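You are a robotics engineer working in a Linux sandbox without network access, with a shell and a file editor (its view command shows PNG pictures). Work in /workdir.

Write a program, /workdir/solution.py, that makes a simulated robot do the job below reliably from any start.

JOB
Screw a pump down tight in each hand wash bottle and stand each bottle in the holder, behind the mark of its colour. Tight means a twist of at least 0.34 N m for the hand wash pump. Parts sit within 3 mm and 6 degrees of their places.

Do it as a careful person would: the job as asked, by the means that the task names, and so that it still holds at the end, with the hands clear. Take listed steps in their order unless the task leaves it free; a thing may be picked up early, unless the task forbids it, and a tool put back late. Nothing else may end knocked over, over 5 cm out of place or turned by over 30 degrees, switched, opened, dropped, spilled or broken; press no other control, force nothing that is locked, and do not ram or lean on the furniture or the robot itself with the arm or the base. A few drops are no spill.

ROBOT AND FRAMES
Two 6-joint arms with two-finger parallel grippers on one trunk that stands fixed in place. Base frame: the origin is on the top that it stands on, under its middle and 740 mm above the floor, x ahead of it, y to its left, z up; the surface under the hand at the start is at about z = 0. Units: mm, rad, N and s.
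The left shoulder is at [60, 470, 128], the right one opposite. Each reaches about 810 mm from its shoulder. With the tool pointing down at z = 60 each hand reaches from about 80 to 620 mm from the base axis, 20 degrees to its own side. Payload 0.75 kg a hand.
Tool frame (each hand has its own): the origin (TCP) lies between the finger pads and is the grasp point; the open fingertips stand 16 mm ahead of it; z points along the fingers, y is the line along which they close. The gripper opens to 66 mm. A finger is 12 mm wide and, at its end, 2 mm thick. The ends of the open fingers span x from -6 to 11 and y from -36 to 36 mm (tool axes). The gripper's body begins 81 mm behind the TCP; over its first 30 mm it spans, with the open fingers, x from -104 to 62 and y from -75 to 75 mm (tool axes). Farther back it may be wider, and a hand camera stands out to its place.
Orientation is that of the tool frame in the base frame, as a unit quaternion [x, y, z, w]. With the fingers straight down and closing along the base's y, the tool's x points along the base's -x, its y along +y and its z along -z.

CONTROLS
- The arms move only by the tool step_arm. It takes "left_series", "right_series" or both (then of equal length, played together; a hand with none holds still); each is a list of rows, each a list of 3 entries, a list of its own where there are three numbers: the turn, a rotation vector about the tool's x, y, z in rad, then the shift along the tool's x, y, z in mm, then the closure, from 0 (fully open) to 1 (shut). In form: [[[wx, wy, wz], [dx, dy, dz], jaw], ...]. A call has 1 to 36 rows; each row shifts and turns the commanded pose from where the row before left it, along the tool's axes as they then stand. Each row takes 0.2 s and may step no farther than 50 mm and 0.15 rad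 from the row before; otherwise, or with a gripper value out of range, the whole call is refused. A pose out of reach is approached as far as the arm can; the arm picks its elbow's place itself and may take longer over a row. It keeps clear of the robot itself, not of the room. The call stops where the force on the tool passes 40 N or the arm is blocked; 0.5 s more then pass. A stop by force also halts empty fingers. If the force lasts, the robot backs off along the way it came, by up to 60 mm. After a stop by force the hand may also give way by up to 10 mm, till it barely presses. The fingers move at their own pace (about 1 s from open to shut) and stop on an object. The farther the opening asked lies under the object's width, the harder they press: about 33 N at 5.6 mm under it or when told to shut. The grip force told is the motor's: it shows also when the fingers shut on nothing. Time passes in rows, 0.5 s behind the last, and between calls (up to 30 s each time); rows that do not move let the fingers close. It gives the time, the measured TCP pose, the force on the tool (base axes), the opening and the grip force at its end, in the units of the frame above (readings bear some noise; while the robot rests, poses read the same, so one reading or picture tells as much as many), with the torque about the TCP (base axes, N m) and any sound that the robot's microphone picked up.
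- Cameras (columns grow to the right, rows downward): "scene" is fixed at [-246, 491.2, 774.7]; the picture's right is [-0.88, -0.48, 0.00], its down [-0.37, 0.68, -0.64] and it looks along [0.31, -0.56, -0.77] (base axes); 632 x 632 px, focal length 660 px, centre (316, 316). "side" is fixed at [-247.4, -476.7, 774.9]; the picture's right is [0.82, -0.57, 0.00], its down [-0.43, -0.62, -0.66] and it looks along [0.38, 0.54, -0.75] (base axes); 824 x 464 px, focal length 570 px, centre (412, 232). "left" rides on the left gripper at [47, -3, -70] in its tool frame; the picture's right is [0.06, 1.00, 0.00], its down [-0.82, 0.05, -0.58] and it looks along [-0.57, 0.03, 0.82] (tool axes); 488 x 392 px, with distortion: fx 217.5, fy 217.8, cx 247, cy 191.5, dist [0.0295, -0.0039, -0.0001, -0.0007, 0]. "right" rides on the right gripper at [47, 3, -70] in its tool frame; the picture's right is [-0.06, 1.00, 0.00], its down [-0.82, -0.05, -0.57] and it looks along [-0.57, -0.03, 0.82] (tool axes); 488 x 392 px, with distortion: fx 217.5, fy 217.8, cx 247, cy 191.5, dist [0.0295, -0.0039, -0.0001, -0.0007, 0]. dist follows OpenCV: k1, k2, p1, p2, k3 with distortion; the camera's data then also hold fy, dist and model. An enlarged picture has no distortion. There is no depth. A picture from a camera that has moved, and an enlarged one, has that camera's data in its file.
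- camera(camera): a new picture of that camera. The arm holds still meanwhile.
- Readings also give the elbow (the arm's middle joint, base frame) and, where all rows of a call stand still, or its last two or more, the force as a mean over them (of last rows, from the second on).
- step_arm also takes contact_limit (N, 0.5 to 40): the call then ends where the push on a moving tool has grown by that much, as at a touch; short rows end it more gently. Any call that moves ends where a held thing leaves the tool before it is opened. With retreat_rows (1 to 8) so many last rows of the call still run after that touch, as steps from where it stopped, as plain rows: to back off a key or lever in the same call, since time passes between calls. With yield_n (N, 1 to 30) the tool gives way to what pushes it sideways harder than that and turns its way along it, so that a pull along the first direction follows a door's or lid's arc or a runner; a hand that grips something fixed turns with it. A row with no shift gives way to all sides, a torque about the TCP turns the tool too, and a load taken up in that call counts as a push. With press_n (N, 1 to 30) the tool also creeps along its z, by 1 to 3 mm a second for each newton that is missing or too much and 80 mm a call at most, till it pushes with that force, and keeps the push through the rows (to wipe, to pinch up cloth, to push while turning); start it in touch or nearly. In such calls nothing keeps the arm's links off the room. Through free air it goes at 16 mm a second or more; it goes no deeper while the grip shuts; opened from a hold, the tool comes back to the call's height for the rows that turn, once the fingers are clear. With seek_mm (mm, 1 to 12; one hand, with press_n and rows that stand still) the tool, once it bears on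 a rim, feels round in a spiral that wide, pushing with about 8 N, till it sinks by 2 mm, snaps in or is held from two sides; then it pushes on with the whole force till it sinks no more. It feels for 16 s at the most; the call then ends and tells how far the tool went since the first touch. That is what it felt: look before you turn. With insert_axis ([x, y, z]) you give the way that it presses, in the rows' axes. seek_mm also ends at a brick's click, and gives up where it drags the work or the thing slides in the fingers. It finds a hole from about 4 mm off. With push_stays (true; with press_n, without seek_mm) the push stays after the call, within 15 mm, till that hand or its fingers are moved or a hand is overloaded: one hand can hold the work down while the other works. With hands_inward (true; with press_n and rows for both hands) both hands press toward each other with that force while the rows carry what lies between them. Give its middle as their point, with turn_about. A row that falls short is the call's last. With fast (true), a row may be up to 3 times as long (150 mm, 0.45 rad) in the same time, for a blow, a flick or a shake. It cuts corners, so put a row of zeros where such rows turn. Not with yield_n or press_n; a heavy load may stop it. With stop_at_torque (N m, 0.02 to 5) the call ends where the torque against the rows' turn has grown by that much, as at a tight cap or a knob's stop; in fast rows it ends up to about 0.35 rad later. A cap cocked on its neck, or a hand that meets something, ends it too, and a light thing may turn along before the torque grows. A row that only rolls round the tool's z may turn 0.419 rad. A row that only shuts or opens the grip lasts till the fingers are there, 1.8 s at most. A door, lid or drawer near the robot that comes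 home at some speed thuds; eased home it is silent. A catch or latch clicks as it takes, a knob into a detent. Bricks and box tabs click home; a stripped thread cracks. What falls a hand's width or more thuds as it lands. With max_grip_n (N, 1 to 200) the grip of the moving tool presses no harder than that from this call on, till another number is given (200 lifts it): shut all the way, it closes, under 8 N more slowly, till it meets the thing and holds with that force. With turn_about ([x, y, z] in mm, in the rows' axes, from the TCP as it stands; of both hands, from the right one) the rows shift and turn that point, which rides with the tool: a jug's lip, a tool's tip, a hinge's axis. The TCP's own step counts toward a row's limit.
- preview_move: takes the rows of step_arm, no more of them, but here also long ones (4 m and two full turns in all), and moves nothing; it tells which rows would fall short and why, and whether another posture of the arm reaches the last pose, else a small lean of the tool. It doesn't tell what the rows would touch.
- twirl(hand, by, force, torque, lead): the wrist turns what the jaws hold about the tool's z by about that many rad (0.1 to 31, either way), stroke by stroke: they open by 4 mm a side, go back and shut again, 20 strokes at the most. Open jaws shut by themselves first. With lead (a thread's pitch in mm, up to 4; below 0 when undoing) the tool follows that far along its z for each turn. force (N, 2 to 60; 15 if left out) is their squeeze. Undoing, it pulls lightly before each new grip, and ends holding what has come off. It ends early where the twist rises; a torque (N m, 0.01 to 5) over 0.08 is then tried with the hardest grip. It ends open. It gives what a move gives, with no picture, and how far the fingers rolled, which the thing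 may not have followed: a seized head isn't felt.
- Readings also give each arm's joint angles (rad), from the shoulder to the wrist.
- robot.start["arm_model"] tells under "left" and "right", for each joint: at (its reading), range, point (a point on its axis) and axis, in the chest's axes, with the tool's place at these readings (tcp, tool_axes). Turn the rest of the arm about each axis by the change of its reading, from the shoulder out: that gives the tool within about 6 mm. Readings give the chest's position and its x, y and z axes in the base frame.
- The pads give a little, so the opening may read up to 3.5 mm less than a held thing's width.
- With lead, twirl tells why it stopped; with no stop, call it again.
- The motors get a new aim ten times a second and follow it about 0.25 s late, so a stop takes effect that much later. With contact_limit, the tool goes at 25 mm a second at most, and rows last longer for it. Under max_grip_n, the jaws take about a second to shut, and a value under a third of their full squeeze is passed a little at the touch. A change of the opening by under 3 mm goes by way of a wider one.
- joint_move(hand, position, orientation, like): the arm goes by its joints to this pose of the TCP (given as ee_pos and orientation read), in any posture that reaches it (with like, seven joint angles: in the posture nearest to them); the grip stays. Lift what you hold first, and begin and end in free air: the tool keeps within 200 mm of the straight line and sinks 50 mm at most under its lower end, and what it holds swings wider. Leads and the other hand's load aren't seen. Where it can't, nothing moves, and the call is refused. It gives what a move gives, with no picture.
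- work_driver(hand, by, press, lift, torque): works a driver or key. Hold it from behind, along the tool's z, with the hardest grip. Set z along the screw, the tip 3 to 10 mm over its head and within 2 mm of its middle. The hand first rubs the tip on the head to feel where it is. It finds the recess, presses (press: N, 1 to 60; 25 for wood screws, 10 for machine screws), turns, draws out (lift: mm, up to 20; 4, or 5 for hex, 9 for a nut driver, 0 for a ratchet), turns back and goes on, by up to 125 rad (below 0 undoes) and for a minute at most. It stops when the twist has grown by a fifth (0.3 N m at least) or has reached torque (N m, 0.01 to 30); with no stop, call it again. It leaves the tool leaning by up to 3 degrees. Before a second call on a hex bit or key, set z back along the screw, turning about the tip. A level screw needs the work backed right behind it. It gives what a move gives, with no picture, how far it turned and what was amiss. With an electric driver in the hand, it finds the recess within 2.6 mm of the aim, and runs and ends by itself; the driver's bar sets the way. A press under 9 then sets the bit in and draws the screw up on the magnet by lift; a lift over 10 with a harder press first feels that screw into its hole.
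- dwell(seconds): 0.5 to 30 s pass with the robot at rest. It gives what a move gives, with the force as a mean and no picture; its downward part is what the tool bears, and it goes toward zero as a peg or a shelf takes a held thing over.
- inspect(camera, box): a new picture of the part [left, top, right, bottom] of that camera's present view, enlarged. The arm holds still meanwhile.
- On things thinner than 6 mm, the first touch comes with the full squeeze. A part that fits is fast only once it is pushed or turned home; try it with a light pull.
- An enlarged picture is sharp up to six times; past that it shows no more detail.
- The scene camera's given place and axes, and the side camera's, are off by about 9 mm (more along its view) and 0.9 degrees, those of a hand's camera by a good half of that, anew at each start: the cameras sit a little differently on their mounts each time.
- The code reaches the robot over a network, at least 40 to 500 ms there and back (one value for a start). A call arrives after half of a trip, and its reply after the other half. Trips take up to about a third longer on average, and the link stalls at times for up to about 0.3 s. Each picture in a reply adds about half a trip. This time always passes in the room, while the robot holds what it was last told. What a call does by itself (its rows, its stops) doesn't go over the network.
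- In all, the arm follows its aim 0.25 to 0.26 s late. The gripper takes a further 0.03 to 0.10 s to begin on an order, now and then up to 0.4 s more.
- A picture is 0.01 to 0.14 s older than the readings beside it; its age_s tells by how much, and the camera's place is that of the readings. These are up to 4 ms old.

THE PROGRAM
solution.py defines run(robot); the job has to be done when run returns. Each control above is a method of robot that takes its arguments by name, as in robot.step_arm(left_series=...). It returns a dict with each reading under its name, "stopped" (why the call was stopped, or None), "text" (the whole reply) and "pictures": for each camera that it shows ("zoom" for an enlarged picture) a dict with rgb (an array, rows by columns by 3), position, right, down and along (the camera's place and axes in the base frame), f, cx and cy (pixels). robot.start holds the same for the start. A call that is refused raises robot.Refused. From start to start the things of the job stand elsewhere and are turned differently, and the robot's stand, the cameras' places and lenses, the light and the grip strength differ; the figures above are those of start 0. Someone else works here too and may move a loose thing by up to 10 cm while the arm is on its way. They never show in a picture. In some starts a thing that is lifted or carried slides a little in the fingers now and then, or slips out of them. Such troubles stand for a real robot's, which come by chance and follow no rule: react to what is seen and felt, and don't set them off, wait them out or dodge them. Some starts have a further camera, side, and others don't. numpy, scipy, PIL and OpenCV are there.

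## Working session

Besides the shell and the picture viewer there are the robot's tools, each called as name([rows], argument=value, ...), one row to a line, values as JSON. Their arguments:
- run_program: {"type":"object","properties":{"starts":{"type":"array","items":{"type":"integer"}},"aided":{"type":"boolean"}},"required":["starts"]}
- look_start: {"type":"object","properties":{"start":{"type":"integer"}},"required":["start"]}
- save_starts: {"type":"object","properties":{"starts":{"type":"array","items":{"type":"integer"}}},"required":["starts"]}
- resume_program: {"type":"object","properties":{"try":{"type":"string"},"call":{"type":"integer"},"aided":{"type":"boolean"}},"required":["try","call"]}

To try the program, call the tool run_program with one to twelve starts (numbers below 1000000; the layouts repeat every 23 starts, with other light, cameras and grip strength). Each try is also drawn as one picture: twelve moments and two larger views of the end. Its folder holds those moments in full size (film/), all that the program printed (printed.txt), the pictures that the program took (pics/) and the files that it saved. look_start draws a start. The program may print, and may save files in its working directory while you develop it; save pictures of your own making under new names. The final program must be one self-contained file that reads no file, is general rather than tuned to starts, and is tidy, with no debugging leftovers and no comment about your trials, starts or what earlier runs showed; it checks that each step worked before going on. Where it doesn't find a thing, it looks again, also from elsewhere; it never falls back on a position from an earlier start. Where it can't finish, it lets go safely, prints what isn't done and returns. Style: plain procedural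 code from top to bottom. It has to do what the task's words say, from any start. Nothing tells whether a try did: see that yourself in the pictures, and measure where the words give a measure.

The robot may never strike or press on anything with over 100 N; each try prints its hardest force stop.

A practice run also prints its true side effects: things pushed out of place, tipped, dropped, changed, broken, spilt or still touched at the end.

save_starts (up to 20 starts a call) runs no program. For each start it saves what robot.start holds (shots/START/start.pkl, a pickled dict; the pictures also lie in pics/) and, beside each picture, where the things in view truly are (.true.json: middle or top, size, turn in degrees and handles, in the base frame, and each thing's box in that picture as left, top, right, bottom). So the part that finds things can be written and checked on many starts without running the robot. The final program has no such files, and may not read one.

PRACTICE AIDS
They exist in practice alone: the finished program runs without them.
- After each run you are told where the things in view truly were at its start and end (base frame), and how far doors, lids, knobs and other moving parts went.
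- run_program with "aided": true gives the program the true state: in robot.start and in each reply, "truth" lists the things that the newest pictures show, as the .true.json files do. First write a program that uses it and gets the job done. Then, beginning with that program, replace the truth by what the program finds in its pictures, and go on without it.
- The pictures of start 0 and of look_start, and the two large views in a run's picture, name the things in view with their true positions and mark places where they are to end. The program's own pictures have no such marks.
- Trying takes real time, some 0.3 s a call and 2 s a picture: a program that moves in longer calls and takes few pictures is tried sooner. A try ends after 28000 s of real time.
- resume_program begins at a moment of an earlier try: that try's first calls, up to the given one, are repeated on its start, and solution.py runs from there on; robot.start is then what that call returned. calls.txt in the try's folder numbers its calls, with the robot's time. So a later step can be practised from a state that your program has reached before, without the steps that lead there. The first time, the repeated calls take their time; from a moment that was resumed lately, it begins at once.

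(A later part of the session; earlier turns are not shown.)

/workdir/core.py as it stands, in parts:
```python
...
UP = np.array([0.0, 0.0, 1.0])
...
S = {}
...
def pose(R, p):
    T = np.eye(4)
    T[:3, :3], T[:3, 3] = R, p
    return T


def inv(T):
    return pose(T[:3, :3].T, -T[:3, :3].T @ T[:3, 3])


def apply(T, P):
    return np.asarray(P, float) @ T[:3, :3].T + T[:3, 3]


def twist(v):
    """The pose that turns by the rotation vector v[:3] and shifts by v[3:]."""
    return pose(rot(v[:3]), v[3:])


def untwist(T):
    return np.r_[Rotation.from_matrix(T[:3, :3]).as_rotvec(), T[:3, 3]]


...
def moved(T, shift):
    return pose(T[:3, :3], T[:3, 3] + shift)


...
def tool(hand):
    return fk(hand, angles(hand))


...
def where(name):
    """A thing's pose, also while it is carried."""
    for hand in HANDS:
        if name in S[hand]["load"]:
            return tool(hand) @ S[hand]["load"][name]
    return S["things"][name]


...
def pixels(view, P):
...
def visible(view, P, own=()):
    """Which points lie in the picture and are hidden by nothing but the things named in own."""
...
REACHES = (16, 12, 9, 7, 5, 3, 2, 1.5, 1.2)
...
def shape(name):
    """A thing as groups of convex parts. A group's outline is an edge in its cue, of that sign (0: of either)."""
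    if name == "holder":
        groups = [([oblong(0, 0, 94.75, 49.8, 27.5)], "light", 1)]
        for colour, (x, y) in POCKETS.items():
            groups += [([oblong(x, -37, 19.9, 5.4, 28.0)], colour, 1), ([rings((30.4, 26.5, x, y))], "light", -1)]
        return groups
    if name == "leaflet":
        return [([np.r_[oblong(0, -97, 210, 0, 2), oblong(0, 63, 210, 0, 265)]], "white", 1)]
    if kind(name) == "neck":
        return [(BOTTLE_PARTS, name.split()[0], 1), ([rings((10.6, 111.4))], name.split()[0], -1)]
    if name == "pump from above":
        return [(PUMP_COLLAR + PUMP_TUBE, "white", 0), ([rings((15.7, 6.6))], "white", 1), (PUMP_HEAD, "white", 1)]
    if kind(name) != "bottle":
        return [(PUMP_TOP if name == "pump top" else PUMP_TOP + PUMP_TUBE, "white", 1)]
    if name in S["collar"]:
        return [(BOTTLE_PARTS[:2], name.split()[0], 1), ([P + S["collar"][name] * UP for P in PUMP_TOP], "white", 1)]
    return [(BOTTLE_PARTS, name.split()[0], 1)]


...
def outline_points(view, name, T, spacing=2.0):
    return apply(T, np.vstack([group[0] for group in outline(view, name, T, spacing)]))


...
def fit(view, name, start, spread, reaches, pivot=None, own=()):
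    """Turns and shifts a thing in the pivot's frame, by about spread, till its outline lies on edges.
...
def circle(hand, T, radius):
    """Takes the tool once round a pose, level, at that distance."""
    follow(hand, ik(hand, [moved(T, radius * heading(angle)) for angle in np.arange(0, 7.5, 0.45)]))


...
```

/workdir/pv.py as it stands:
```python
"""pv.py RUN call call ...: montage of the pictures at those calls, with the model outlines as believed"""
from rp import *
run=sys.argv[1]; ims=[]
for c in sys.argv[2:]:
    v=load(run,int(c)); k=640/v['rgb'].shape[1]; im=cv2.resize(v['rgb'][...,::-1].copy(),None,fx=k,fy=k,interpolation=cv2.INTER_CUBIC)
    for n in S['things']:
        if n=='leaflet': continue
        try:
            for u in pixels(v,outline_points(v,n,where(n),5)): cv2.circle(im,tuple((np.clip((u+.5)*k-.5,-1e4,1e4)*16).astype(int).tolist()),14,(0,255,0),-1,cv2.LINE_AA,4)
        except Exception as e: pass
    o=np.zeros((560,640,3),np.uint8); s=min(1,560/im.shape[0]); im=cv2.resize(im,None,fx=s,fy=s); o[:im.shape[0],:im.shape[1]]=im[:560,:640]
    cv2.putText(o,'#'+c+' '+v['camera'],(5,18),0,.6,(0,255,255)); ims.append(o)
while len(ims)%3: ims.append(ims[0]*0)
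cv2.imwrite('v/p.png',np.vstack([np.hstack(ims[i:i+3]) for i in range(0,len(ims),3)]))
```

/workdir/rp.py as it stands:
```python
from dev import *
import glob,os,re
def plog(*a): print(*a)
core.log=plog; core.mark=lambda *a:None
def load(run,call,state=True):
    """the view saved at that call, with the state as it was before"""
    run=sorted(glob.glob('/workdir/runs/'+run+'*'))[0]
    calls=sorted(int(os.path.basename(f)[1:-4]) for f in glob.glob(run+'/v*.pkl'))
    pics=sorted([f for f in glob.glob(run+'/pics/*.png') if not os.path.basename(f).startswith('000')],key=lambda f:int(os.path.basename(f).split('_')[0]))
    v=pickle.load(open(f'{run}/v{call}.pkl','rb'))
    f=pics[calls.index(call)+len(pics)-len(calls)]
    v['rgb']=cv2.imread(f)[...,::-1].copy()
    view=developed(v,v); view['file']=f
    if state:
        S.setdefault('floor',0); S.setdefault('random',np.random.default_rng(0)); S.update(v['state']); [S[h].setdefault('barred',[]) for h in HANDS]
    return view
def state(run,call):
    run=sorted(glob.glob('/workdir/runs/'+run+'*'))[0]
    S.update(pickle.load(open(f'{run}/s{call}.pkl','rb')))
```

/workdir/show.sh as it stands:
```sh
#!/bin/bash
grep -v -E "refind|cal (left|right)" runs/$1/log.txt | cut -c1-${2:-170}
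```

run_program(starts=[23012,23000,23022,46001,46002,46003,46004,46005,46006,46007,46008,46012])

```text
start 23012: the program ran to its end; ended at 708 s after 413 calls; force stops 0; side effects: none; picture: runs/042_start23012/film.png
truly, at the start (base frame, mm): bottle holder middle [223.0, 82.0, 14.0], turned -107.0 degrees; hand wash bottle middle [71.0, -144.0, 56.0], turned 68.0 degrees; hand wash bottle middle [17.0, 196.0, 56.0], turned -54.0 degrees; hand wash pump middle [203.0, 307.0, 11.0], turned -113.0 degrees; hand wash pump middle [109.0, -269.0, 11.0], turned -79.0 degrees; hand wash leaflet middle [450.0, 130.0, 133.0], turned -93.0 degrees
truly, at the end (base frame, mm): bottle holder middle [223.0, 81.0, 14.0], turned -107.0 degrees; hand wash bottle middle [241.0, 126.0, 64.0], turned 23.0 degrees; hand wash bottle middle [214.0, 36.0, 64.0], turned -32.0 degrees; hand wash pump middle [210.0, 23.0, 80.0], turned -107.0 degrees; hand wash pump middle [237.0, 113.0, 80.0], turned -107.0 degrees; hand wash leaflet middle [450.0, 130.0, 133.0], turned -93.0 degrees
Both pumps are tight and both bottles stand in the holder.

start 23000: the program ran to its end; ended at 814 s after 469 calls; force stops 0; side effects: none; picture: runs/042_start23000/film.png
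truly, at the start (base frame, mm): bottle holder middle [193.0, -36.0, 14.0], turned -76.0 degrees; hand wash bottle middle [36.0, -140.0, 56.0], turned -24.0 degrees; hand wash bottle middle [130.0, 126.0, 56.0], turned -89.0 degrees; hand wash pump middle [80.0, 261.0, 11.0], turned -131.0 degrees; hand wash pump middle [124.0, -269.0, 11.0], turned -79.0 degrees; hand wash leaflet middle [433.0, -50.0, 133.0], turned -79.0 degrees
truly, at the end (base frame, mm): bottle holder middle [193.0, -36.0, 14.0], turned -76.0 degrees; hand wash bottle middle [189.0, 11.0, 64.0], turned -125.0 degrees; hand wash bottle middle [209.0, -81.0, 64.0], turned -49.0 degrees; hand wash pump middle [212.0, -94.0, 80.0], turned -76.0 degrees; hand wash pump middle [192.0, -2.0, 80.0], turned -77.0 degrees
Both pumps are tight and both bottles stand in the holder.

start 23022: the program ran to its end; ended at 824 s after 423 calls; force stops 0; side effects: none; picture: runs/042_start23022/film.png
truly, at the start (base frame, mm): bottle holder middle [186.0, 62.0, 14.0], turned -103.0 degrees; hand wash bottle middle [118.0, -137.0, 56.0], turned -173.0 degrees; hand wash bottle middle [23.0, 217.0, 56.0], turned 85.0 degrees; hand wash pump middle [176.0, 313.0, 11.0], turned -131.0 degrees; hand wash pump middle [175.0, -237.0, 11.0], turned -88.0 degrees; hand wash leaflet middle [406.0, 5.0, 133.0], turned -88.0 degrees
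truly, at the end (base frame, mm): bottle holder middle [186.0, 62.0, 14.0], turned -103.0 degrees; hand wash bottle middle [203.0, 109.0, 64.0], turned 88.0 degrees; hand wash bottle middle [180.0, 16.0, 64.0], turned 113.0 degrees; hand wash pump middle [176.0, 3.0, 80.0], turned -103.0 degrees; hand wash pump middle [200.0, 96.0, 80.0], turned -103.0 degrees
Both pumps are tight and both bottles stand in the holder.

start 46001: the program ran to its end; ended at 746 s after 454 calls; force stops 0; side effects: none; picture: runs/042_start46001/film.png
truly, at the start (base frame, mm): bottle holder middle [229.0, 90.0, 14.0], turned 94.0 degrees; hand wash bottle middle [184.0, -84.0, 56.0], turned -143.0 degrees; hand wash bottle middle [28.0, 134.0, 56.0], turned -76.0 degrees; hand wash pump middle [106.0, 286.0, 11.0], turned -76.0 degrees; hand wash pump middle [175.0, -297.0, 11.0], turned -93.0 degrees; hand wash leaflet middle [456.0, 79.0, 133.0], turned -98.0 degrees
truly, at the end (base frame, mm): bottle holder middle [229.0, 90.0, 14.0], turned 94.0 degrees; hand wash bottle middle [226.0, 40.0, 64.0], turned 31.0 degrees; hand wash bottle middle [219.0, 137.0, 64.0], turned 128.0 degrees; hand wash pump middle [218.0, 151.0, 80.0], turned 94.0 degrees; hand wash pump middle [225.0, 54.0, 80.0], turned 93.0 degrees
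Both pumps are tight and both bottles stand in the holder.

start 46002: the program ran to its end; ended at 784 s after 472 calls; force stops 0; side effects: none; picture: runs/042_start46002/film.png
truly, at the start (base frame, mm): bottle holder middle [183.0, 46.0, 14.0], turned -85.0 degrees; hand wash bottle middle [124.0, -102.0, 56.0], turned -83.0 degrees; hand wash bottle middle [3.0, 129.0, 56.0], turned -106.0 degrees; hand wash pump middle [171.0, 280.0, 11.0], turned -124.0 degrees; hand wash pump middle [122.0, -230.0, 11.0], turned -55.0 degrees; hand wash leaflet middle [425.0, -21.0, 133.0], turned -97.0 degrees
truly, at the end (base frame, mm): bottle holder middle [183.0, 46.0, 14.0], turned -85.0 degrees; hand wash bottle middle [183.0, 95.0, 64.0], turned -110.0 degrees; hand wash bottle middle [191.0, 1.0, 64.0], turned -59.0 degrees; hand wash pump middle [193.0, -13.0, 80.0], turned -85.0 degrees; hand wash pump middle [184.0, 81.0, 80.0], turned -85.0 degrees
Both pumps are tight and both bottles stand in the holder.

start 46003: the program ran to its end; ended at 1379 s after 719 calls; force stops 0; side effects: none; picture: runs/042_start46003/film.png
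truly, at the start (base frame, mm): bottle holder middle [206.0, 40.0, 14.0], turned -84.0 degrees; hand wash bottle middle [193.0, -127.0, 56.0], turned -25.0 degrees; hand wash bottle middle [-3.0, 130.0, 56.0], turned -90.0 degrees; hand wash pump middle [204.0, 215.0, 11.0], turned -80.0 degrees; hand wash pump middle [175.0, -272.0, 11.0], turned -62.0 degrees; hand wash leaflet middle [421.0, -9.0, 133.0], turned -88.0 degrees
truly, at the end (base frame, mm): bottle holder middle [206.0, 40.0, 14.0], turned -84.0 degrees; hand wash bottle middle [206.0, -197.0, 56.0], turned -25.0 degrees; hand wash bottle middle [-3.0, 130.0, 56.0], turned -90.0 degrees; hand wash pump middle [204.0, 215.0, 11.0], turned -80.0 degrees; hand wash pump middle [198.0, -220.0, 88.0], turned 169.0 degrees
Trouble: the blue bottle is not where it was
Trouble: not found: blue bottle
Trouble: not found: blue bottle
Trouble: not found: blue bottle
Trouble: not found: blue bottle
Trouble: not found: blue bottle
Trouble: not found: blue bottle
Trouble: not found: blue bottle
Not done: the blue bottle has no tight pump.
Not done: the blue bottle is not in the holder.
Not done: the purple bottle has no tight pump.
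Not done: the purple bottle is not in the holder.

start 46004: the program ran to its end; ended at 841 s after 450 calls; force stops 0; side effects: none; picture: runs/042_start46004/film.png
truly, at the start (base frame, mm): bottle holder middle [145.0, 80.0, 14.0], turned -81.0 degrees; hand wash bottle middle [143.0, -130.0, 56.0], turned 62.0 degrees; hand wash bottle middle [178.0, 231.0, 56.0], turned -79.0 degrees; hand wash pump middle [28.0, 319.0, 11.0], turned -116.0 degrees; hand wash pump middle [219.0, -245.0, 11.0], turned -78.0 degrees; hand wash leaflet middle [455.0, 113.0, 133.0], turned -82.0 degrees
truly, at the end (base frame, mm): bottle holder middle [145.0, 80.0, 14.0], turned -81.0 degrees; hand wash bottle middle [142.0, 128.0, 64.0], turned 57.0 degrees; hand wash bottle middle [159.0, 34.0, 64.0], turned 28.0 degrees; hand wash pump middle [161.0, 21.0, 80.0], turned -81.0 degrees; hand wash pump middle [144.0, 115.0, 80.0], turned -81.0 degrees; hand wash leaflet middle [455.0, 113.0, 133.0], turned -82.0 degrees
Both pumps are tight and both bottles stand in the holder.

start 46005: the program ran to its end; ended at 1139 s after 556 calls; force stops 0; side effects: none; picture: runs/042_start46005/film.png
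truly, at the start (base frame, mm): bottle holder middle [180.0, -56.0, 14.0], turned 141.0 degrees; hand wash bottle middle [21.0, -135.0, 56.0], turned -62.0 degrees; hand wash bottle middle [25.0, 102.0, 56.0], turned -101.0 degrees; hand wash pump middle [105.0, 202.0, 11.0], turned -86.0 degrees; hand wash pump middle [125.0, -280.0, 11.0], turned -104.0 degrees; hand wash leaflet middle [445.0, -15.0, 133.0], turned -97.0 degrees
truly, at the end (base frame, mm): bottle holder middle [180.0, -56.0, 14.0], turned 141.0 degrees; hand wash bottle middle [211.0, -90.0, 64.0], turned 143.0 degrees; hand wash bottle middle [141.0, -31.0, 64.0], turned 159.0 degrees; hand wash pump middle [131.0, -23.0, 80.0], turned 140.0 degrees; hand wash pump middle [201.0, -82.0, 80.0], turned 140.0 degrees
Trouble: the right arm was stopped on its way: stopped in row 12 (right hand): the held thing left the tool; the commanded pose is now the measured one
Trouble: the left arm was stopped on its way: stopped in row 8 (left hand): the held thing left the tool; the commanded pose is now the measured one
Both pumps are tight and both bottles stand in the holder.

start 46006: the program ran to its end; ended at 830 s after 524 calls; force stops 0; side effects: none; picture: runs/042_start46006/film.png
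truly, at the start (base frame, mm): bottle holder middle [163.0, -66.0, 14.0], turned -101.0 degrees; hand wash bottle middle [20.0, -141.0, 56.0], turned -68.0 degrees; hand wash bottle middle [188.0, 123.0, 56.0], turned -122.0 degrees; hand wash pump middle [46.0, 133.0, 11.0], turned -140.0 degrees; hand wash pump middle [129.0, -347.0, 11.0], turned -106.0 degrees; hand wash leaflet middle [422.0, 36.0, 133.0], turned -82.0 degrees
truly, at the end (base frame, mm): bottle holder middle [163.0, -66.0, 14.0], turned -101.0 degrees; hand wash bottle middle [177.0, -19.0, 64.0], turned -102.0 degrees; hand wash bottle middle [159.0, -114.0, 64.0], turned -109.0 degrees; hand wash pump middle [157.0, -127.0, 80.0], turned -101.0 degrees; hand wash pump middle [174.0, -33.0, 80.0], turned -100.0 degrees
Both pumps are tight and both bottles stand in the holder.

start 46007: the program ran to its end; ended at 816 s after 447 calls; force stops 0; side effects: none; picture: runs/042_start46007/film.png
truly, at the start (base frame, mm): bottle holder middle [220.0, 145.0, 14.0], turned -88.0 degrees; hand wash bottle middle [68.0, 93.0, 56.0], turned 51.0 degrees; hand wash bottle middle [65.0, 215.0, 56.0], turned 43.0 degrees; hand wash pump middle [206.0, 359.0, 11.0], turned -137.0 degrees; hand wash pump middle [193.0, -104.0, 11.0], turned -107.0 degrees; hand wash leaflet middle [450.0, 32.0, 133.0], turned -99.0 degrees
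truly, at the end (base frame, mm): bottle holder middle [220.0, 145.0, 14.0], turned -88.0 degrees; hand wash bottle middle [227.0, 191.0, 64.0], turned -28.0 degrees; hand wash bottle middle [230.0, 97.0, 64.0], turned 82.0 degrees; hand wash pump middle [231.0, 83.0, 80.0], turned -88.0 degrees; hand wash pump middle [227.0, 178.0, 80.0], turned -88.0 degrees
Both pumps are tight and both bottles stand in the holder.

start 46008: the program ran to its end; ended at 852 s after 501 calls; force stops 0; side effects: none; picture: runs/042_start46008/film.png
truly, at the start (base frame, mm): bottle holder middle [184.0, -58.0, 14.0], turned -87.0 degrees; hand wash bottle middle [65.0, -139.0, 56.0], turned -70.0 degrees; hand wash bottle middle [105.0, 128.0, 56.0], turned -34.0 degrees; hand wash pump middle [166.0, 248.0, 11.0], turned -105.0 degrees; hand wash pump middle [126.0, -275.0, 11.0], turned -90.0 degrees; hand wash leaflet middle [386.0, -48.0, 133.0], turned -100.0 degrees
truly, at the end (base frame, mm): bottle holder middle [184.0, -58.0, 14.0], turned -87.0 degrees; hand wash bottle middle [189.0, -8.0, 64.0], turned -79.0 degrees; hand wash bottle middle [191.0, -104.0, 64.0], turned -7.0 degrees; hand wash pump middle [191.0, -118.0, 80.0], turned -88.0 degrees; hand wash pump middle [189.0, -22.0, 80.0], turned -87.0 degrees
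Both pumps are tight and both bottles stand in the holder.

start 46012: the program ran to its end; ended at 726 s after 400 calls; force stops 0; side effects: none; picture: runs/042_start46012/film.png
truly, at the start (base frame, mm): bottle holder middle [224.0, 81.0, 14.0], turned -107.0 degrees; hand wash bottle middle [71.0, -144.0, 56.0], turned 68.0 degrees; hand wash bottle middle [17.0, 196.0, 56.0], turned -54.0 degrees; hand wash pump middle [203.0, 307.0, 11.0], turned -113.0 degrees; hand wash pump middle [109.0, -269.0, 11.0], turned -79.0 degrees; hand wash leaflet middle [450.0, 130.0, 133.0], turned -93.0 degrees
truly, at the end (base frame, mm): bottle holder middle [224.0, 81.0, 14.0], turned -107.0 degrees; hand wash bottle middle [245.0, 126.0, 64.0], turned 24.0 degrees; hand wash bottle middle [214.0, 35.0, 64.0], turned -36.0 degrees; hand wash pump middle [210.0, 22.0, 80.0], turned -107.0 degrees; hand wash pump middle [241.0, 113.0, 80.0], turned -107.0 degrees; hand wash leaflet middle [450.0, 130.0, 133.0], turned -93.0 degrees
Both pumps are tight and both bottles stand in the holder.
```

```bash
cd /workdir && ./show.sh 042_start46003 200 | grep -v -E " roll " | head -60; ./show.sh 042_start46003 200 | grep -E " roll " | tail -12
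```

```text
 191.5 #81 MARK surveyed cpu 12 {'leaflet': [420.4, -4.8, -1.0], 'holder': [204.0, 40.9, 0.1], 'blue bottle': [191.9, -127.5, -0.0], 'purple bottle': [-3.9, 129.6, 0.0], 'first pump': [164.5, 220.7, 1
 191.5 #81 SHIFT second pump right [ 280.  -345.    15.8] 18.00 True [ 1.44 -1.04  1.44 -1.89  5.72  0.  ]
 208.4 #89 sight right second pump ([ 135.71 -278.3    15.82] [-0.09 -0.45  0.  ] 1.00 191)
 212.7 #92 sight right second pump ([ 135.91 -278.44   15.49] [ 0.2  -0.14 -0.33] 0.99 184)
 220.9 #97 at grip [-0.   -0.   -0.   -0.47  0.43 -0.75]
 223.3 #99 gripped [-0.01 -0.    0.   -0.49  0.9  -1.09] F [-0.45  0.16  0.01] M [-0.04  0.01 -0.02] w 30.40 33.00
 225.9 #101 in hand second pump [-0.22 -0.23  0.11 -0.26  0.68  0.05] [ 136.44 -277.38   34.  ] 0.99 151 F [-0.5 -0.2 -2.3] M [ 0.08 -0.05 -0.08] w 30.40 33.50
 231.0 #103 in hand second pump [ 0.27 -0.03  0.09  0.03  0.06 -0.03] [ 280.79 -344.43   34.03] 1.00 152 F [-3.4 -1.9 -1.3] M [ 0.05 -0.03  0.04] w 30.40 33.30
 236.1 #105 down [ 0.04  0.75 -0.01] F [-2.   0.3 10.3] M [-0.11  0.07  0.01] w 30.40 33.20
 242.2 #109 sight right second pump ([ 279.87 -344.18   16.13] [-0.17  0.07  0.33] 1.00 190)
 242.2 #109 STATION blue bottle second pump right [ 205. -195.    0.] -2.08
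 249.8 #111 SHIFT blue bottle right [ 205. -195.    0.] 18.00 True [  0.    -3.14  -0.     0.     0.   114.96]
 255.7 #115 sight right blue bottle ([ 191.51 -127.56    0.09] [-0.37 -0.07  0.14] 0.96 114)
 260.4 #117 sight right blue bottle ([ 191.82 -126.88    0.22] [0.31 0.67 0.12] 0.96 112)
 268.4 #122 at grip [ 0.   -0.    0.   -0.37  0.57  0.05]
 271.1 #124 gripped [-0.   -0.    0.   -0.65  1.38 -0.99] F [-0.49 -0.81 -0.23] M [-0.01 -0.01 -0.06] w 24.30 32.90
 273.3 #126 in hand blue bottle [ 0.17 -0.33 -0.2   0.38  1.02 -0.6 ] [ 191.32 -127.69   17.48] 0.96 87 F [-0.7 -1.5 -3.3] M [ 0.05 -0.04  0.02] w 24.30 33.20
 276.6 #128 in hand blue bottle [ 0.24 -0.03 -0.13  0.04  0.3  -0.02] [ 203.4  -195.14   17.33] 0.94 87 F [ 0.9  4.6 -0.6] M [-0.07  0.01 -0.02] w 24.30 33.20
 281.5 #130 down [-0.13 -1.71  0.5 ] F [0.7 0.2 6.8] M [-0.19  0.05 -0.01] w 24.30 33.20
 287.7 #134 sight right blue bottle ([ 204.31 -196.67   -0.01] [-0.56  0.04 -0.01] 0.95 114)
 305.3 #143 sight left blue bottle ([ 204.28 -196.8     0.73] [-0.02 -0.12  0.74] 0.91 126)
 309.2 #146 sight left blue bottle ([ 204.22 -197.      0.75] [-0.06 -0.21  0.03] 0.88 130)
 317.5 #151 at grip [-0.   -0.    0.    1.7  -0.35 -0.32]
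 320.2 #153 gripped [-0.   -0.   -0.01  1.64  0.09 -0.09] F [-0.25  2.33  1.65] M [ 0.07 -0.04 -0.03] w 54.50 33.00
 321.8 #154 pressed [ 204.54 -196.73   51.19] F [-0.4  2.8  2.8] M [ 0.15 -0.08  0.05] w 54.50 33.00
 321.8 #154 MARK steadied blue bottle cpu 22 {'leaflet': [420.4, -4.8, -1.0], 'holder': [204.0, 40.9, 0.1], 'blue bottle': [204.2, -197.0, 0.8], 'purple bottle': [-3.9, 129.6, 0.0], 'first pump': [164
 332.2 #160 sight right second pump ([ 280.17 -344.38   15.82] [ 0.31 -0.2  -0.31] 1.00 136)
 335.2 #162 sight right second pump ([ 280.55 -344.52   16.26] [ 0.38 -0.13  0.44] 1.00 119)
 338.4 #163 at grip [ 0.01  0.   -0.    0.07 -0.6   0.48]
 340.6 #165 gripped [ 0.01 -0.   -0.    0.23 -1.52  1.42] F [-0.47  0.7   2.29] M [-0.04  0.02 -0.03] w 29.90 32.40
 343.6 #167 in hand second pump [ 2.21  0.09 -0.46  0.2  -1.57  0.12] [ 262.33 -336.59   46.17] 0.99 84 F [ 0.9 -0.8 -3. ] M [ 0.07 -0.03  0.04] w 29.90 33.10
 350.9 #169 in hand second pump [ 2.77 27.79 -2.58 -1.92  0.45 13.94] [ 204.51 -186.36  223.16] 0.94 121 F [2.4 0.4 0.6] M [ 0.04  0.1  -0.01] w 29.60 33.40
 350.9 #170 neck [-0.92 -0.27 -0.15] 0.63 139
 364.2 #174 in hand second pump [ 0.01  0.06  0.13 -0.16  0.15 -0.01] [ 207.78 -196.77  196.98] 0.99 121 F [0.6 0.6 1.3] M [-0.06  0.02 -0.02] w 29.60 33.40
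 368.4 #176 in hand second pump [ 0.02 -0.06  0.03 -0.04  0.05  0.02] [ 204.53 -196.88  149.45] 0.98 121 F [1.1 0.9 2. ] M [-0.06  0.03 -0.04] w 29.60 33.00
 379.4 #183 in hand second pump [ 0.04 -0.14 -0.04 -0.01 -0.    0.06] [ 204.95 -197.57  117.19] 0.99 121 F [ 0.9 -1.4  4.1] M [-0.09  0.01  0.01] w 29.60 33.40
 401.6 #190 sight right blue bottle None
 401.6 #191 Trouble: the blue bottle is not where it was @ work>fit_pump>screw>take_collar>sight_collar>sight
 401.6 #191 MARK trouble cpu 25 {'leaflet': [420.4, -4.8, -1.0], 'holder': [204.0, 40.9, 0.1], 'blue bottle': [206.0, -197.7, 0.0], 'purple bottle': [-3.9, 129.6, 0.0], 'first pump': [164.5, 220.7, 16
 419.1 #197 MARK let go cpu 25 {'leaflet': [420.4, -4.8, -1.0], 'holder': [204.0, 40.9, 0.1], 'blue bottle': [206.0, -197.7, 0.0], 'purple bottle': [-3.9, 129.6, 0.0], 'first pump': [164.5, 220.7, 16.
 424.6 #203 collar [ 206.9  -211.57  123.18] [-0.06  0.28  0.96] 0.97 106
 433.7 #208 collar [ -4.04 113.37 131.49] [-0.01 -0.02  1.  ] 0.20 55
 546.6 #258 Trouble: not found: blue bottle @ work>survey>confirm>examine>sweep
 546.6 #258 MARK trouble cpu 30 {'leaflet': [420.4, -13.6, 0.1], 'holder': [204.3, 41.5, 0.1], 'purple bottle': [-4.3, 130.3, -0.1], 'first pump': [164.7, 220.9, 15.9]}
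 549.4 #259 MARK let go cpu 30 {'leaflet': [420.4, -13.6, 0.1], 'holder': [204.3, 41.5, 0.1], 'purple bottle': [-4.3, 130.3, -0.1], 'first pump': [164.7, 220.9, 15.9]}
 553.5 #265 collar [ 206.98 -210.49  122.4 ] [-0.05  0.25  0.97] 0.88 120
 566.8 #274 collar [ -7.48 129.01 116.9 ] [-0.    0.04  1.  ] 0.22 84
 691.6 #335 Trouble: not found: blue bottle @ work>survey>confirm>examine>sweep
 691.6 #335 MARK trouble cpu 36 {'leaflet': [420.3, -15.1, -0.0], 'holder': [203.9, 40.7, 0.1], 'purple bottle': [-4.8, 129.8, 0.0], 'first pump': [164.7, 220.5, 15.9]}
 695.8 #336 MARK let go cpu 36 {'leaflet': [420.3, -15.1, -0.0], 'holder': [203.9, 40.7, 0.1], 'purple bottle': [-4.8, 129.8, 0.0], 'first pump': [164.7, 220.5, 15.9]}
 700.3 #342 collar [ 207.37 -211.96  124.23] [-0.05  0.28  0.96] 0.96 103
 707.5 #346 collar [ -4.09 130.12 115.08] [-0.01 -0.    1.  ] 0.25 85
 808.1 #395 Trouble: not found: blue bottle @ work>survey>confirm>examine>sweep
 808.1 #395 MARK trouble cpu 41 {'leaflet': [420.6, -15.2, -0.1], 'holder': [204.2, 40.5, 0.1], 'purple bottle': [-4.6, 130.1, -0.1], 'first pump': [164.3, 220.0, 15.9]}
 816.7 #400 MARK let go cpu 41 {'leaflet': [420.6, -15.2, -0.1], 'holder': [204.2, 40.5, 0.1], 'purple bottle': [-4.6, 130.1, -0.1], 'first pump': [164.3, 220.0, 15.9]}
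 820.9 #406 collar [ 206.39 -210.14  121.63] [-0.05  0.26  0.97] 0.73 112
 830.7 #412 collar [-15.27 127.84 125.18] [0.03 0.06 1.  ] 0.28 72
 929.7 #463 Trouble: not found: blue bottle @ work>survey>confirm>examine>sweep
 929.7 #463 MARK trouble cpu 46 {'leaflet': [420.4, -15.6, -0.2], 'holder': [204.0, 40.7, 0.2], 'purple bottle': [-4.1, 130.1, 0.0], 'first pump': [164.2, 220.1, 15.9]}
 932.7 #464 MARK let go cpu 46 {'leaflet': [420.4, -15.6, -0.2], 'holder': [204.0, 40.7, 0.2], 'purple bottle': [-4.1, 130.1, 0.0], 'first pump': [164.2, 220.1, 15.9]}
```

View /workdir/runs/042_start46003/film.png

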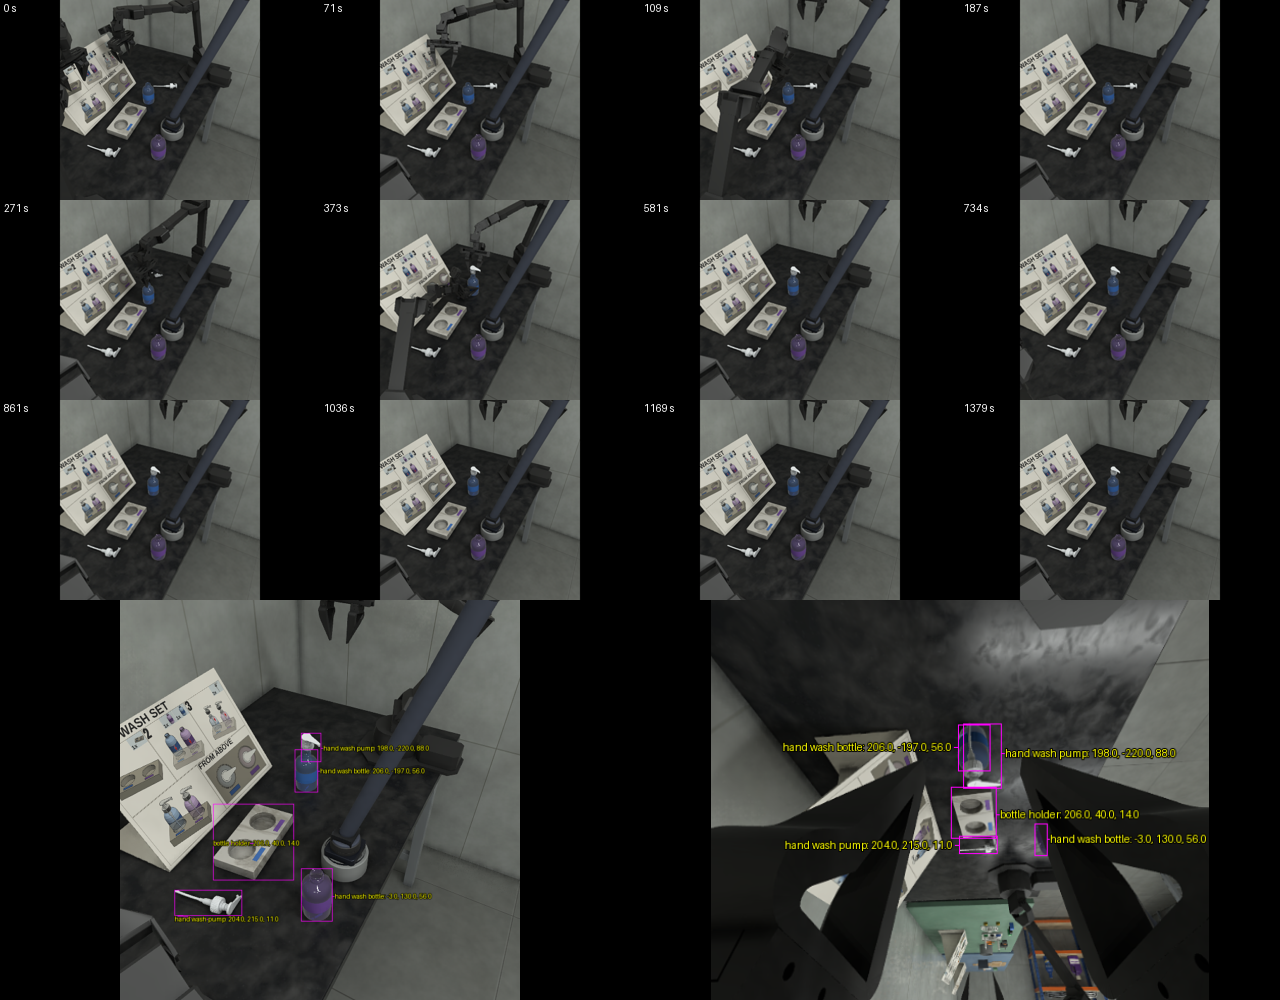

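```bash
cd /workdir && export OPENBLAS_NUM_THREADS=1; ls runs/042_start46003/v1[6-9]*.pkl runs/042_start46003/v20[0-5].pkl | xargs -n1 basename | tr '\n' ' '; python3 pv.py 042_start46003 167 169 170 174 176 183 190 191 203; sed -n 166,192p runs/042_start46003/calls.txt | tr '\n' ';'
```

```text
v16.pkl v160.pkl v162.pkl v167.pkl v169.pkl v170.pkl v174.pkl v176.pkl v183.pkl v19.pkl v190.pkl v191.pkl v198.pkl v199.pkl v202.pkl v203.pkl 166 343.6 s step_arm;167 344.0 s inspect;168 350.9 s step_arm;169 351.3 s inspect;170 352.1 s inspect;171 360.3 s step_arm;172 361.6 s step_arm;173 364.2 s step_arm;174 364.5 s inspect;175 368.4 s step_arm;176 368.7 s inspect;177 372.5 s step_arm;178 373.7 s step_arm;179 374.9 s step_arm;180 376.2 s step_arm;181 377.4 s step_arm;182 379.4 s step_arm;183 379.8 s inspect;184 382.4 s step_arm;185 384.4 s step_arm;186 385.5 s step_arm;187 387.9 s step_arm;188 396.0 s step_arm;189 401.6 s step_arm;190 402.0 s inspect;191 402.6 s camera;192 407.5 s step_arm;
```

View /workdir/v/p.png

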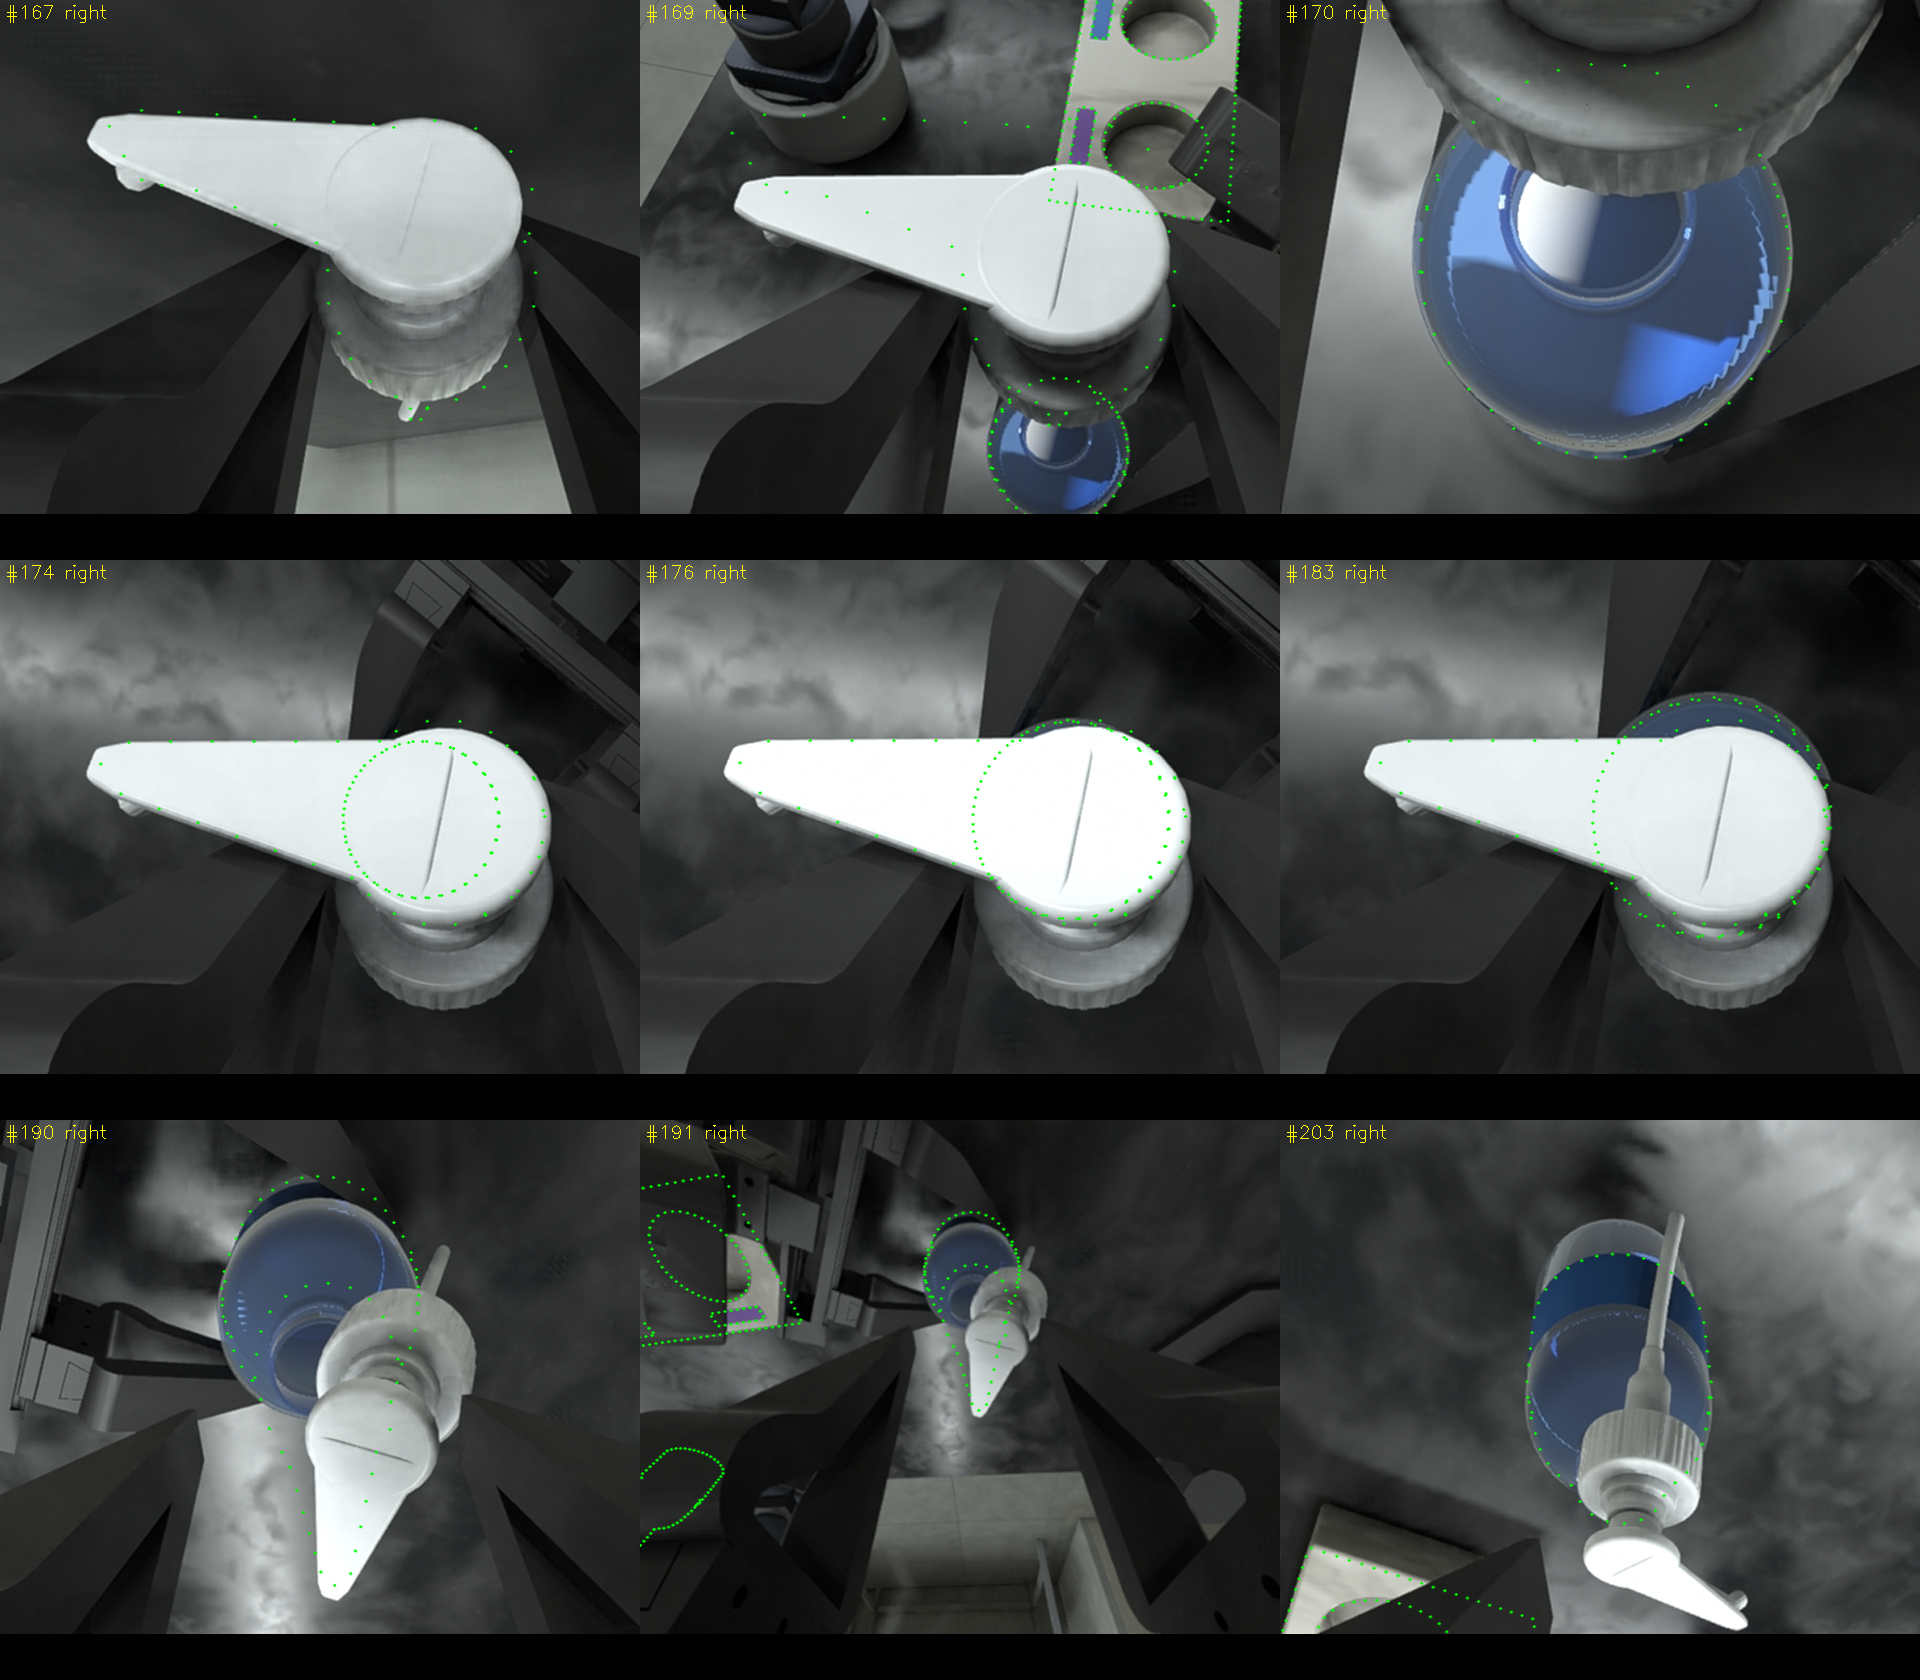

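```bash
cd /workdir && export OPENBLAS_NUM_THREADS=1; cat dev.py; cat > h1.py <<'E'
from rp import *
run=sys.argv[1]; c=int(sys.argv[2])
v=load(run,c); hand=v['camera']; name=list(S[hand]['load'])[0]; T=where(name); grip=tool(hand)
print('in tool',untwist(inv(grip)@T), 'eye in pump',apply(inv(T),v['eye'][:3,3]))
model="pump from above"; hinge=pose(grip[:3,:3],T[:3,3]); spread=np.array([0.04, 0.1, 0.08, 2.5, 1, 3.5])
swings = [(side * swing, 0, 5) for swing in (0.08, 0.16, 0.3, 0.5, 0.7) for side in (-1, 1)]
ims=[]
for swing, drop, widest in [(0, 0, 2), (0, 0, 5), (0, 0, 12), (0, 8, 5), (0, 16, 5), *swings]:
    start = moved(hinge @ twist([0, swing, 0, 0, 0, 0]) @ inv(hinge) @ T, -drop * UP)
    reaches = [reach for reach in REACHES if reach <= widest]
    f = fit(v, model, start, spread * max(widest / 6, 1), reaches, grip, [name])
    d=untwist(inv(T)@f[0]); dt=untwist(inv(grip)@f[0]@inv(T)@grip)
    print(swing,drop,widest,'turn',dt[:3]*57,'collar shift (tool)',grip[:3,:3].T@(f[0]-T)[:3,3],'share %.2f n %d score %.1f'%(f[1],f[2],(f[1]-.4)*f[2]))
    k=480/v['rgb'].shape[1]; im=cv2.resize((255*(v['rgb'][...,::-1]/255.)**.6).astype(np.uint8),None,fx=k,fy=k,interpolation=cv2.INTER_CUBIC)
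    P=outline_points(v,model,f[0],2); s=visible(v,P,[name])
    for u,ok in zip(pixels(v,P),s): cv2.circle(im,tuple((np.clip((u+.5)*k-.5,-1e4,1e4)*16).astype(int).tolist()),16,(0,200,0) if ok else (0,0,255),-1,cv2.LINE_AA,4)
    cv2.putText(im,'%s %s %s: %.0f'%(swing,drop,widest,dt[1]*57),(5,18),0,.6,(0,255,255)); ims.append(im)
sel=[int(a) for a in sys.argv[3:]] or range(6)
ims=[ims[i] for i in sel]
while len(ims)%3: ims.append(ims[0]*0)
cv2.imwrite('v/p.png',np.vstack([np.hstack(ims[i:i+3]) for i in range(0,len(ims),3)]))
E
python3 h1.py 042_start46003 169 1 2 3 8 10 12
```

```text
import json,pickle,sys,time
from core import *
import core
np.set_printoptions(precision=2,suppress=True,linewidth=170)
def truth_all(s):
    T={}
    for c in ('scene','side','left','right'):
        try: t=json.load(open(f'/workdir/shots/{s}/pics/000_{c}.true.json'))['things']
        except Exception: continue
        for x in t: T[(x['name'],tuple(x['centre']))]=x
    return list(T.values())
def lying_pump(x):
    d=heading(np.radians(x['yaw']+90)); side=np.cross(d,UP)
    nx=np.cos(.3)*side-np.sin(.3)*UP
    return frame(np.array(x['centre'])-36*d-14.5*nx,-d,nx)
def things_of(tr):
    W={}
    b=sorted([x for x in tr if 'bottle' in x['name'] and 'holder' not in x['name']],key=lambda x:x['centre'][1])
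    for x,c in zip(b,COLOURS): W[c+' bottle']=flat(*x['centre'][:2])
    for i,x in enumerate(sorted([x for x in tr if 'pump' in x['name']],key=lambda x:x['centre'][1])): W[('first','second')[i]+' pump']=lying_pump(x)
    for x in tr:
        for k in('holder','leaflet'):
            if k in x['name']: W[k]=flat(*x['centre'][:2],np.radians(x['yaw']))
    return W
def setup(s):
    st=pickle.load(open(f'/workdir/shots/{s}/start.pkl','rb'))
    S['now']=st; S['floor']=0; S['random']=np.random.default_rng(0)
    for h in HANDS: S[h]=dict(base=np.eye(4),offset=np.zeros(6),load={},jaw=0,drag=np.zeros(6),laden=False,steadies=None,barred=[])
    S['setbacks']=0; S['collar']={}; S['tight']=set(); S['pumps']=['first pump','second pump']; core.log=lambda *a:None; core.mark=core.log
    S['things']=things_of(truth_all(s))
    if 'leaflet' not in S['things']: S['things']['leaflet']=flat(450,130,-np.pi/2)
    return st
MOUNT0={'left':frame([47.3,-2.9,-70.8],[-0.574,0.035,0.818],[0.0605,0.998,0]),'right':frame([47.2,2.6,-70.4],[-0.574,-0.034,0.818],[-0.06,0.998,0])}
def setup_cams(st):
    S['lens']=st['pictures']; S['fixed']={c:given_eye(p) for c,p in st['pictures'].items() if c not in HANDS}
    for h in HANDS: S[h]['mount']=MOUNT[h]
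def draw(view,name,T,im=None,k=1,reach=1.5,own=()):
    if im is None: im=cv2.resize(view['rgb'][...,::-1].copy(),None,fx=k,fy=k,interpolation=cv2.INTER_CUBIC)
    E=edges(view,name,T,reach,own)
    for e,u in zip(E,pixels(view,apply(T,E[:,:3]))):
        good=e[7]>.3 and abs((u-e[5:7])@e[3:5])<max(.9*e[8],1)
        cv2.circle(im,tuple((np.clip((u+.5)*k-.5,-1e4,1e4)*16).astype(int).tolist()),14,(0,255,0) if good else (0,0,255),-1,cv2.LINE_AA,4)
    return im
in tool [-1.89  1.4  -1.01 -0.01 -0.2   4.75] eye in pump [-8.64 36.85 86.89]
0 0 2 turn [-0.39  0.54  1.49] collar shift (tool) [ 0.74  0.35 -1.39] share 0.26 n 117 score -16.2
0 0 5 turn [-0.19  1.42 -0.62] collar shift (tool) [-4.95 -0.05  0.08] share 0.63 n 98 score 22.5
0 0 12 turn [ 2.77 27.79 -2.58] collar shift (tool) [ 0.29  0.17 13.38] share 0.94 n 121 score 65.6
0 8 5 turn [ 2.36  1.33 -2.65] collar shift (tool) [-5.72  0.05  0.87] share 0.91 n 99 score 50.2
0 16 5 turn [ 2.05  0.81 -2.69] collar shift (tool) [-6.23  0.08  1.42] share 0.90 n 100 score 50.3
-0.08 0 5 turn [-0.05 -8.93  0.4 ] collar shift (tool) [0.13 0.5  2.72] share 0.35 n 138 score -7.5
0.08 0 5 turn [ 2.15  1.3  -2.94] collar shift (tool) [-5.4   0.09  0.48] share 0.94 n 101 score 54.3
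-0.16 0 5 turn [ -0.33 -11.81   0.96] collar shift (tool) [1.86 0.15 1.94] share 0.35 n 154 score -8.1
0.16 0 5 turn [ 2.52  1.85 -2.57] collar shift (tool) [-5.31  0.    0.41] share 0.95 n 98 score 53.7
-0.3 0 5 turn [  0.1  -17.89   1.32] collar shift (tool) [ 1.89 -0.1  -0.48] share 0.37 n 155 score -4.7
0.3 0 5 turn [ 2.39  1.9  -2.64] collar shift (tool) [-5.28  0.05  0.38] share 0.95 n 99 score 54.3
-0.5 0 5 turn [  1.13 -27.42   3.3 ] collar shift (tool) [-0.63 -0.3  -1.42] share 0.30 n 154 score -15.0
0.5 0 5 turn [ 0.58 25.7  -2.1 ] collar shift (tool) [ 4.13 -0.37 -0.18] share 0.63 n 112 score 25.9
-0.7 0 5 turn [ -0.16 -37.77  -0.48] collar shift (tool) [ 1.31 -0.48 -3.25] share 0.22 n 160 score -28.1
0.7 0 5 turn [ 2.69 43.56 -8.32] collar shift (tool) [2.32 0.6  4.03] share 0.37 n 100 score -2.7
```

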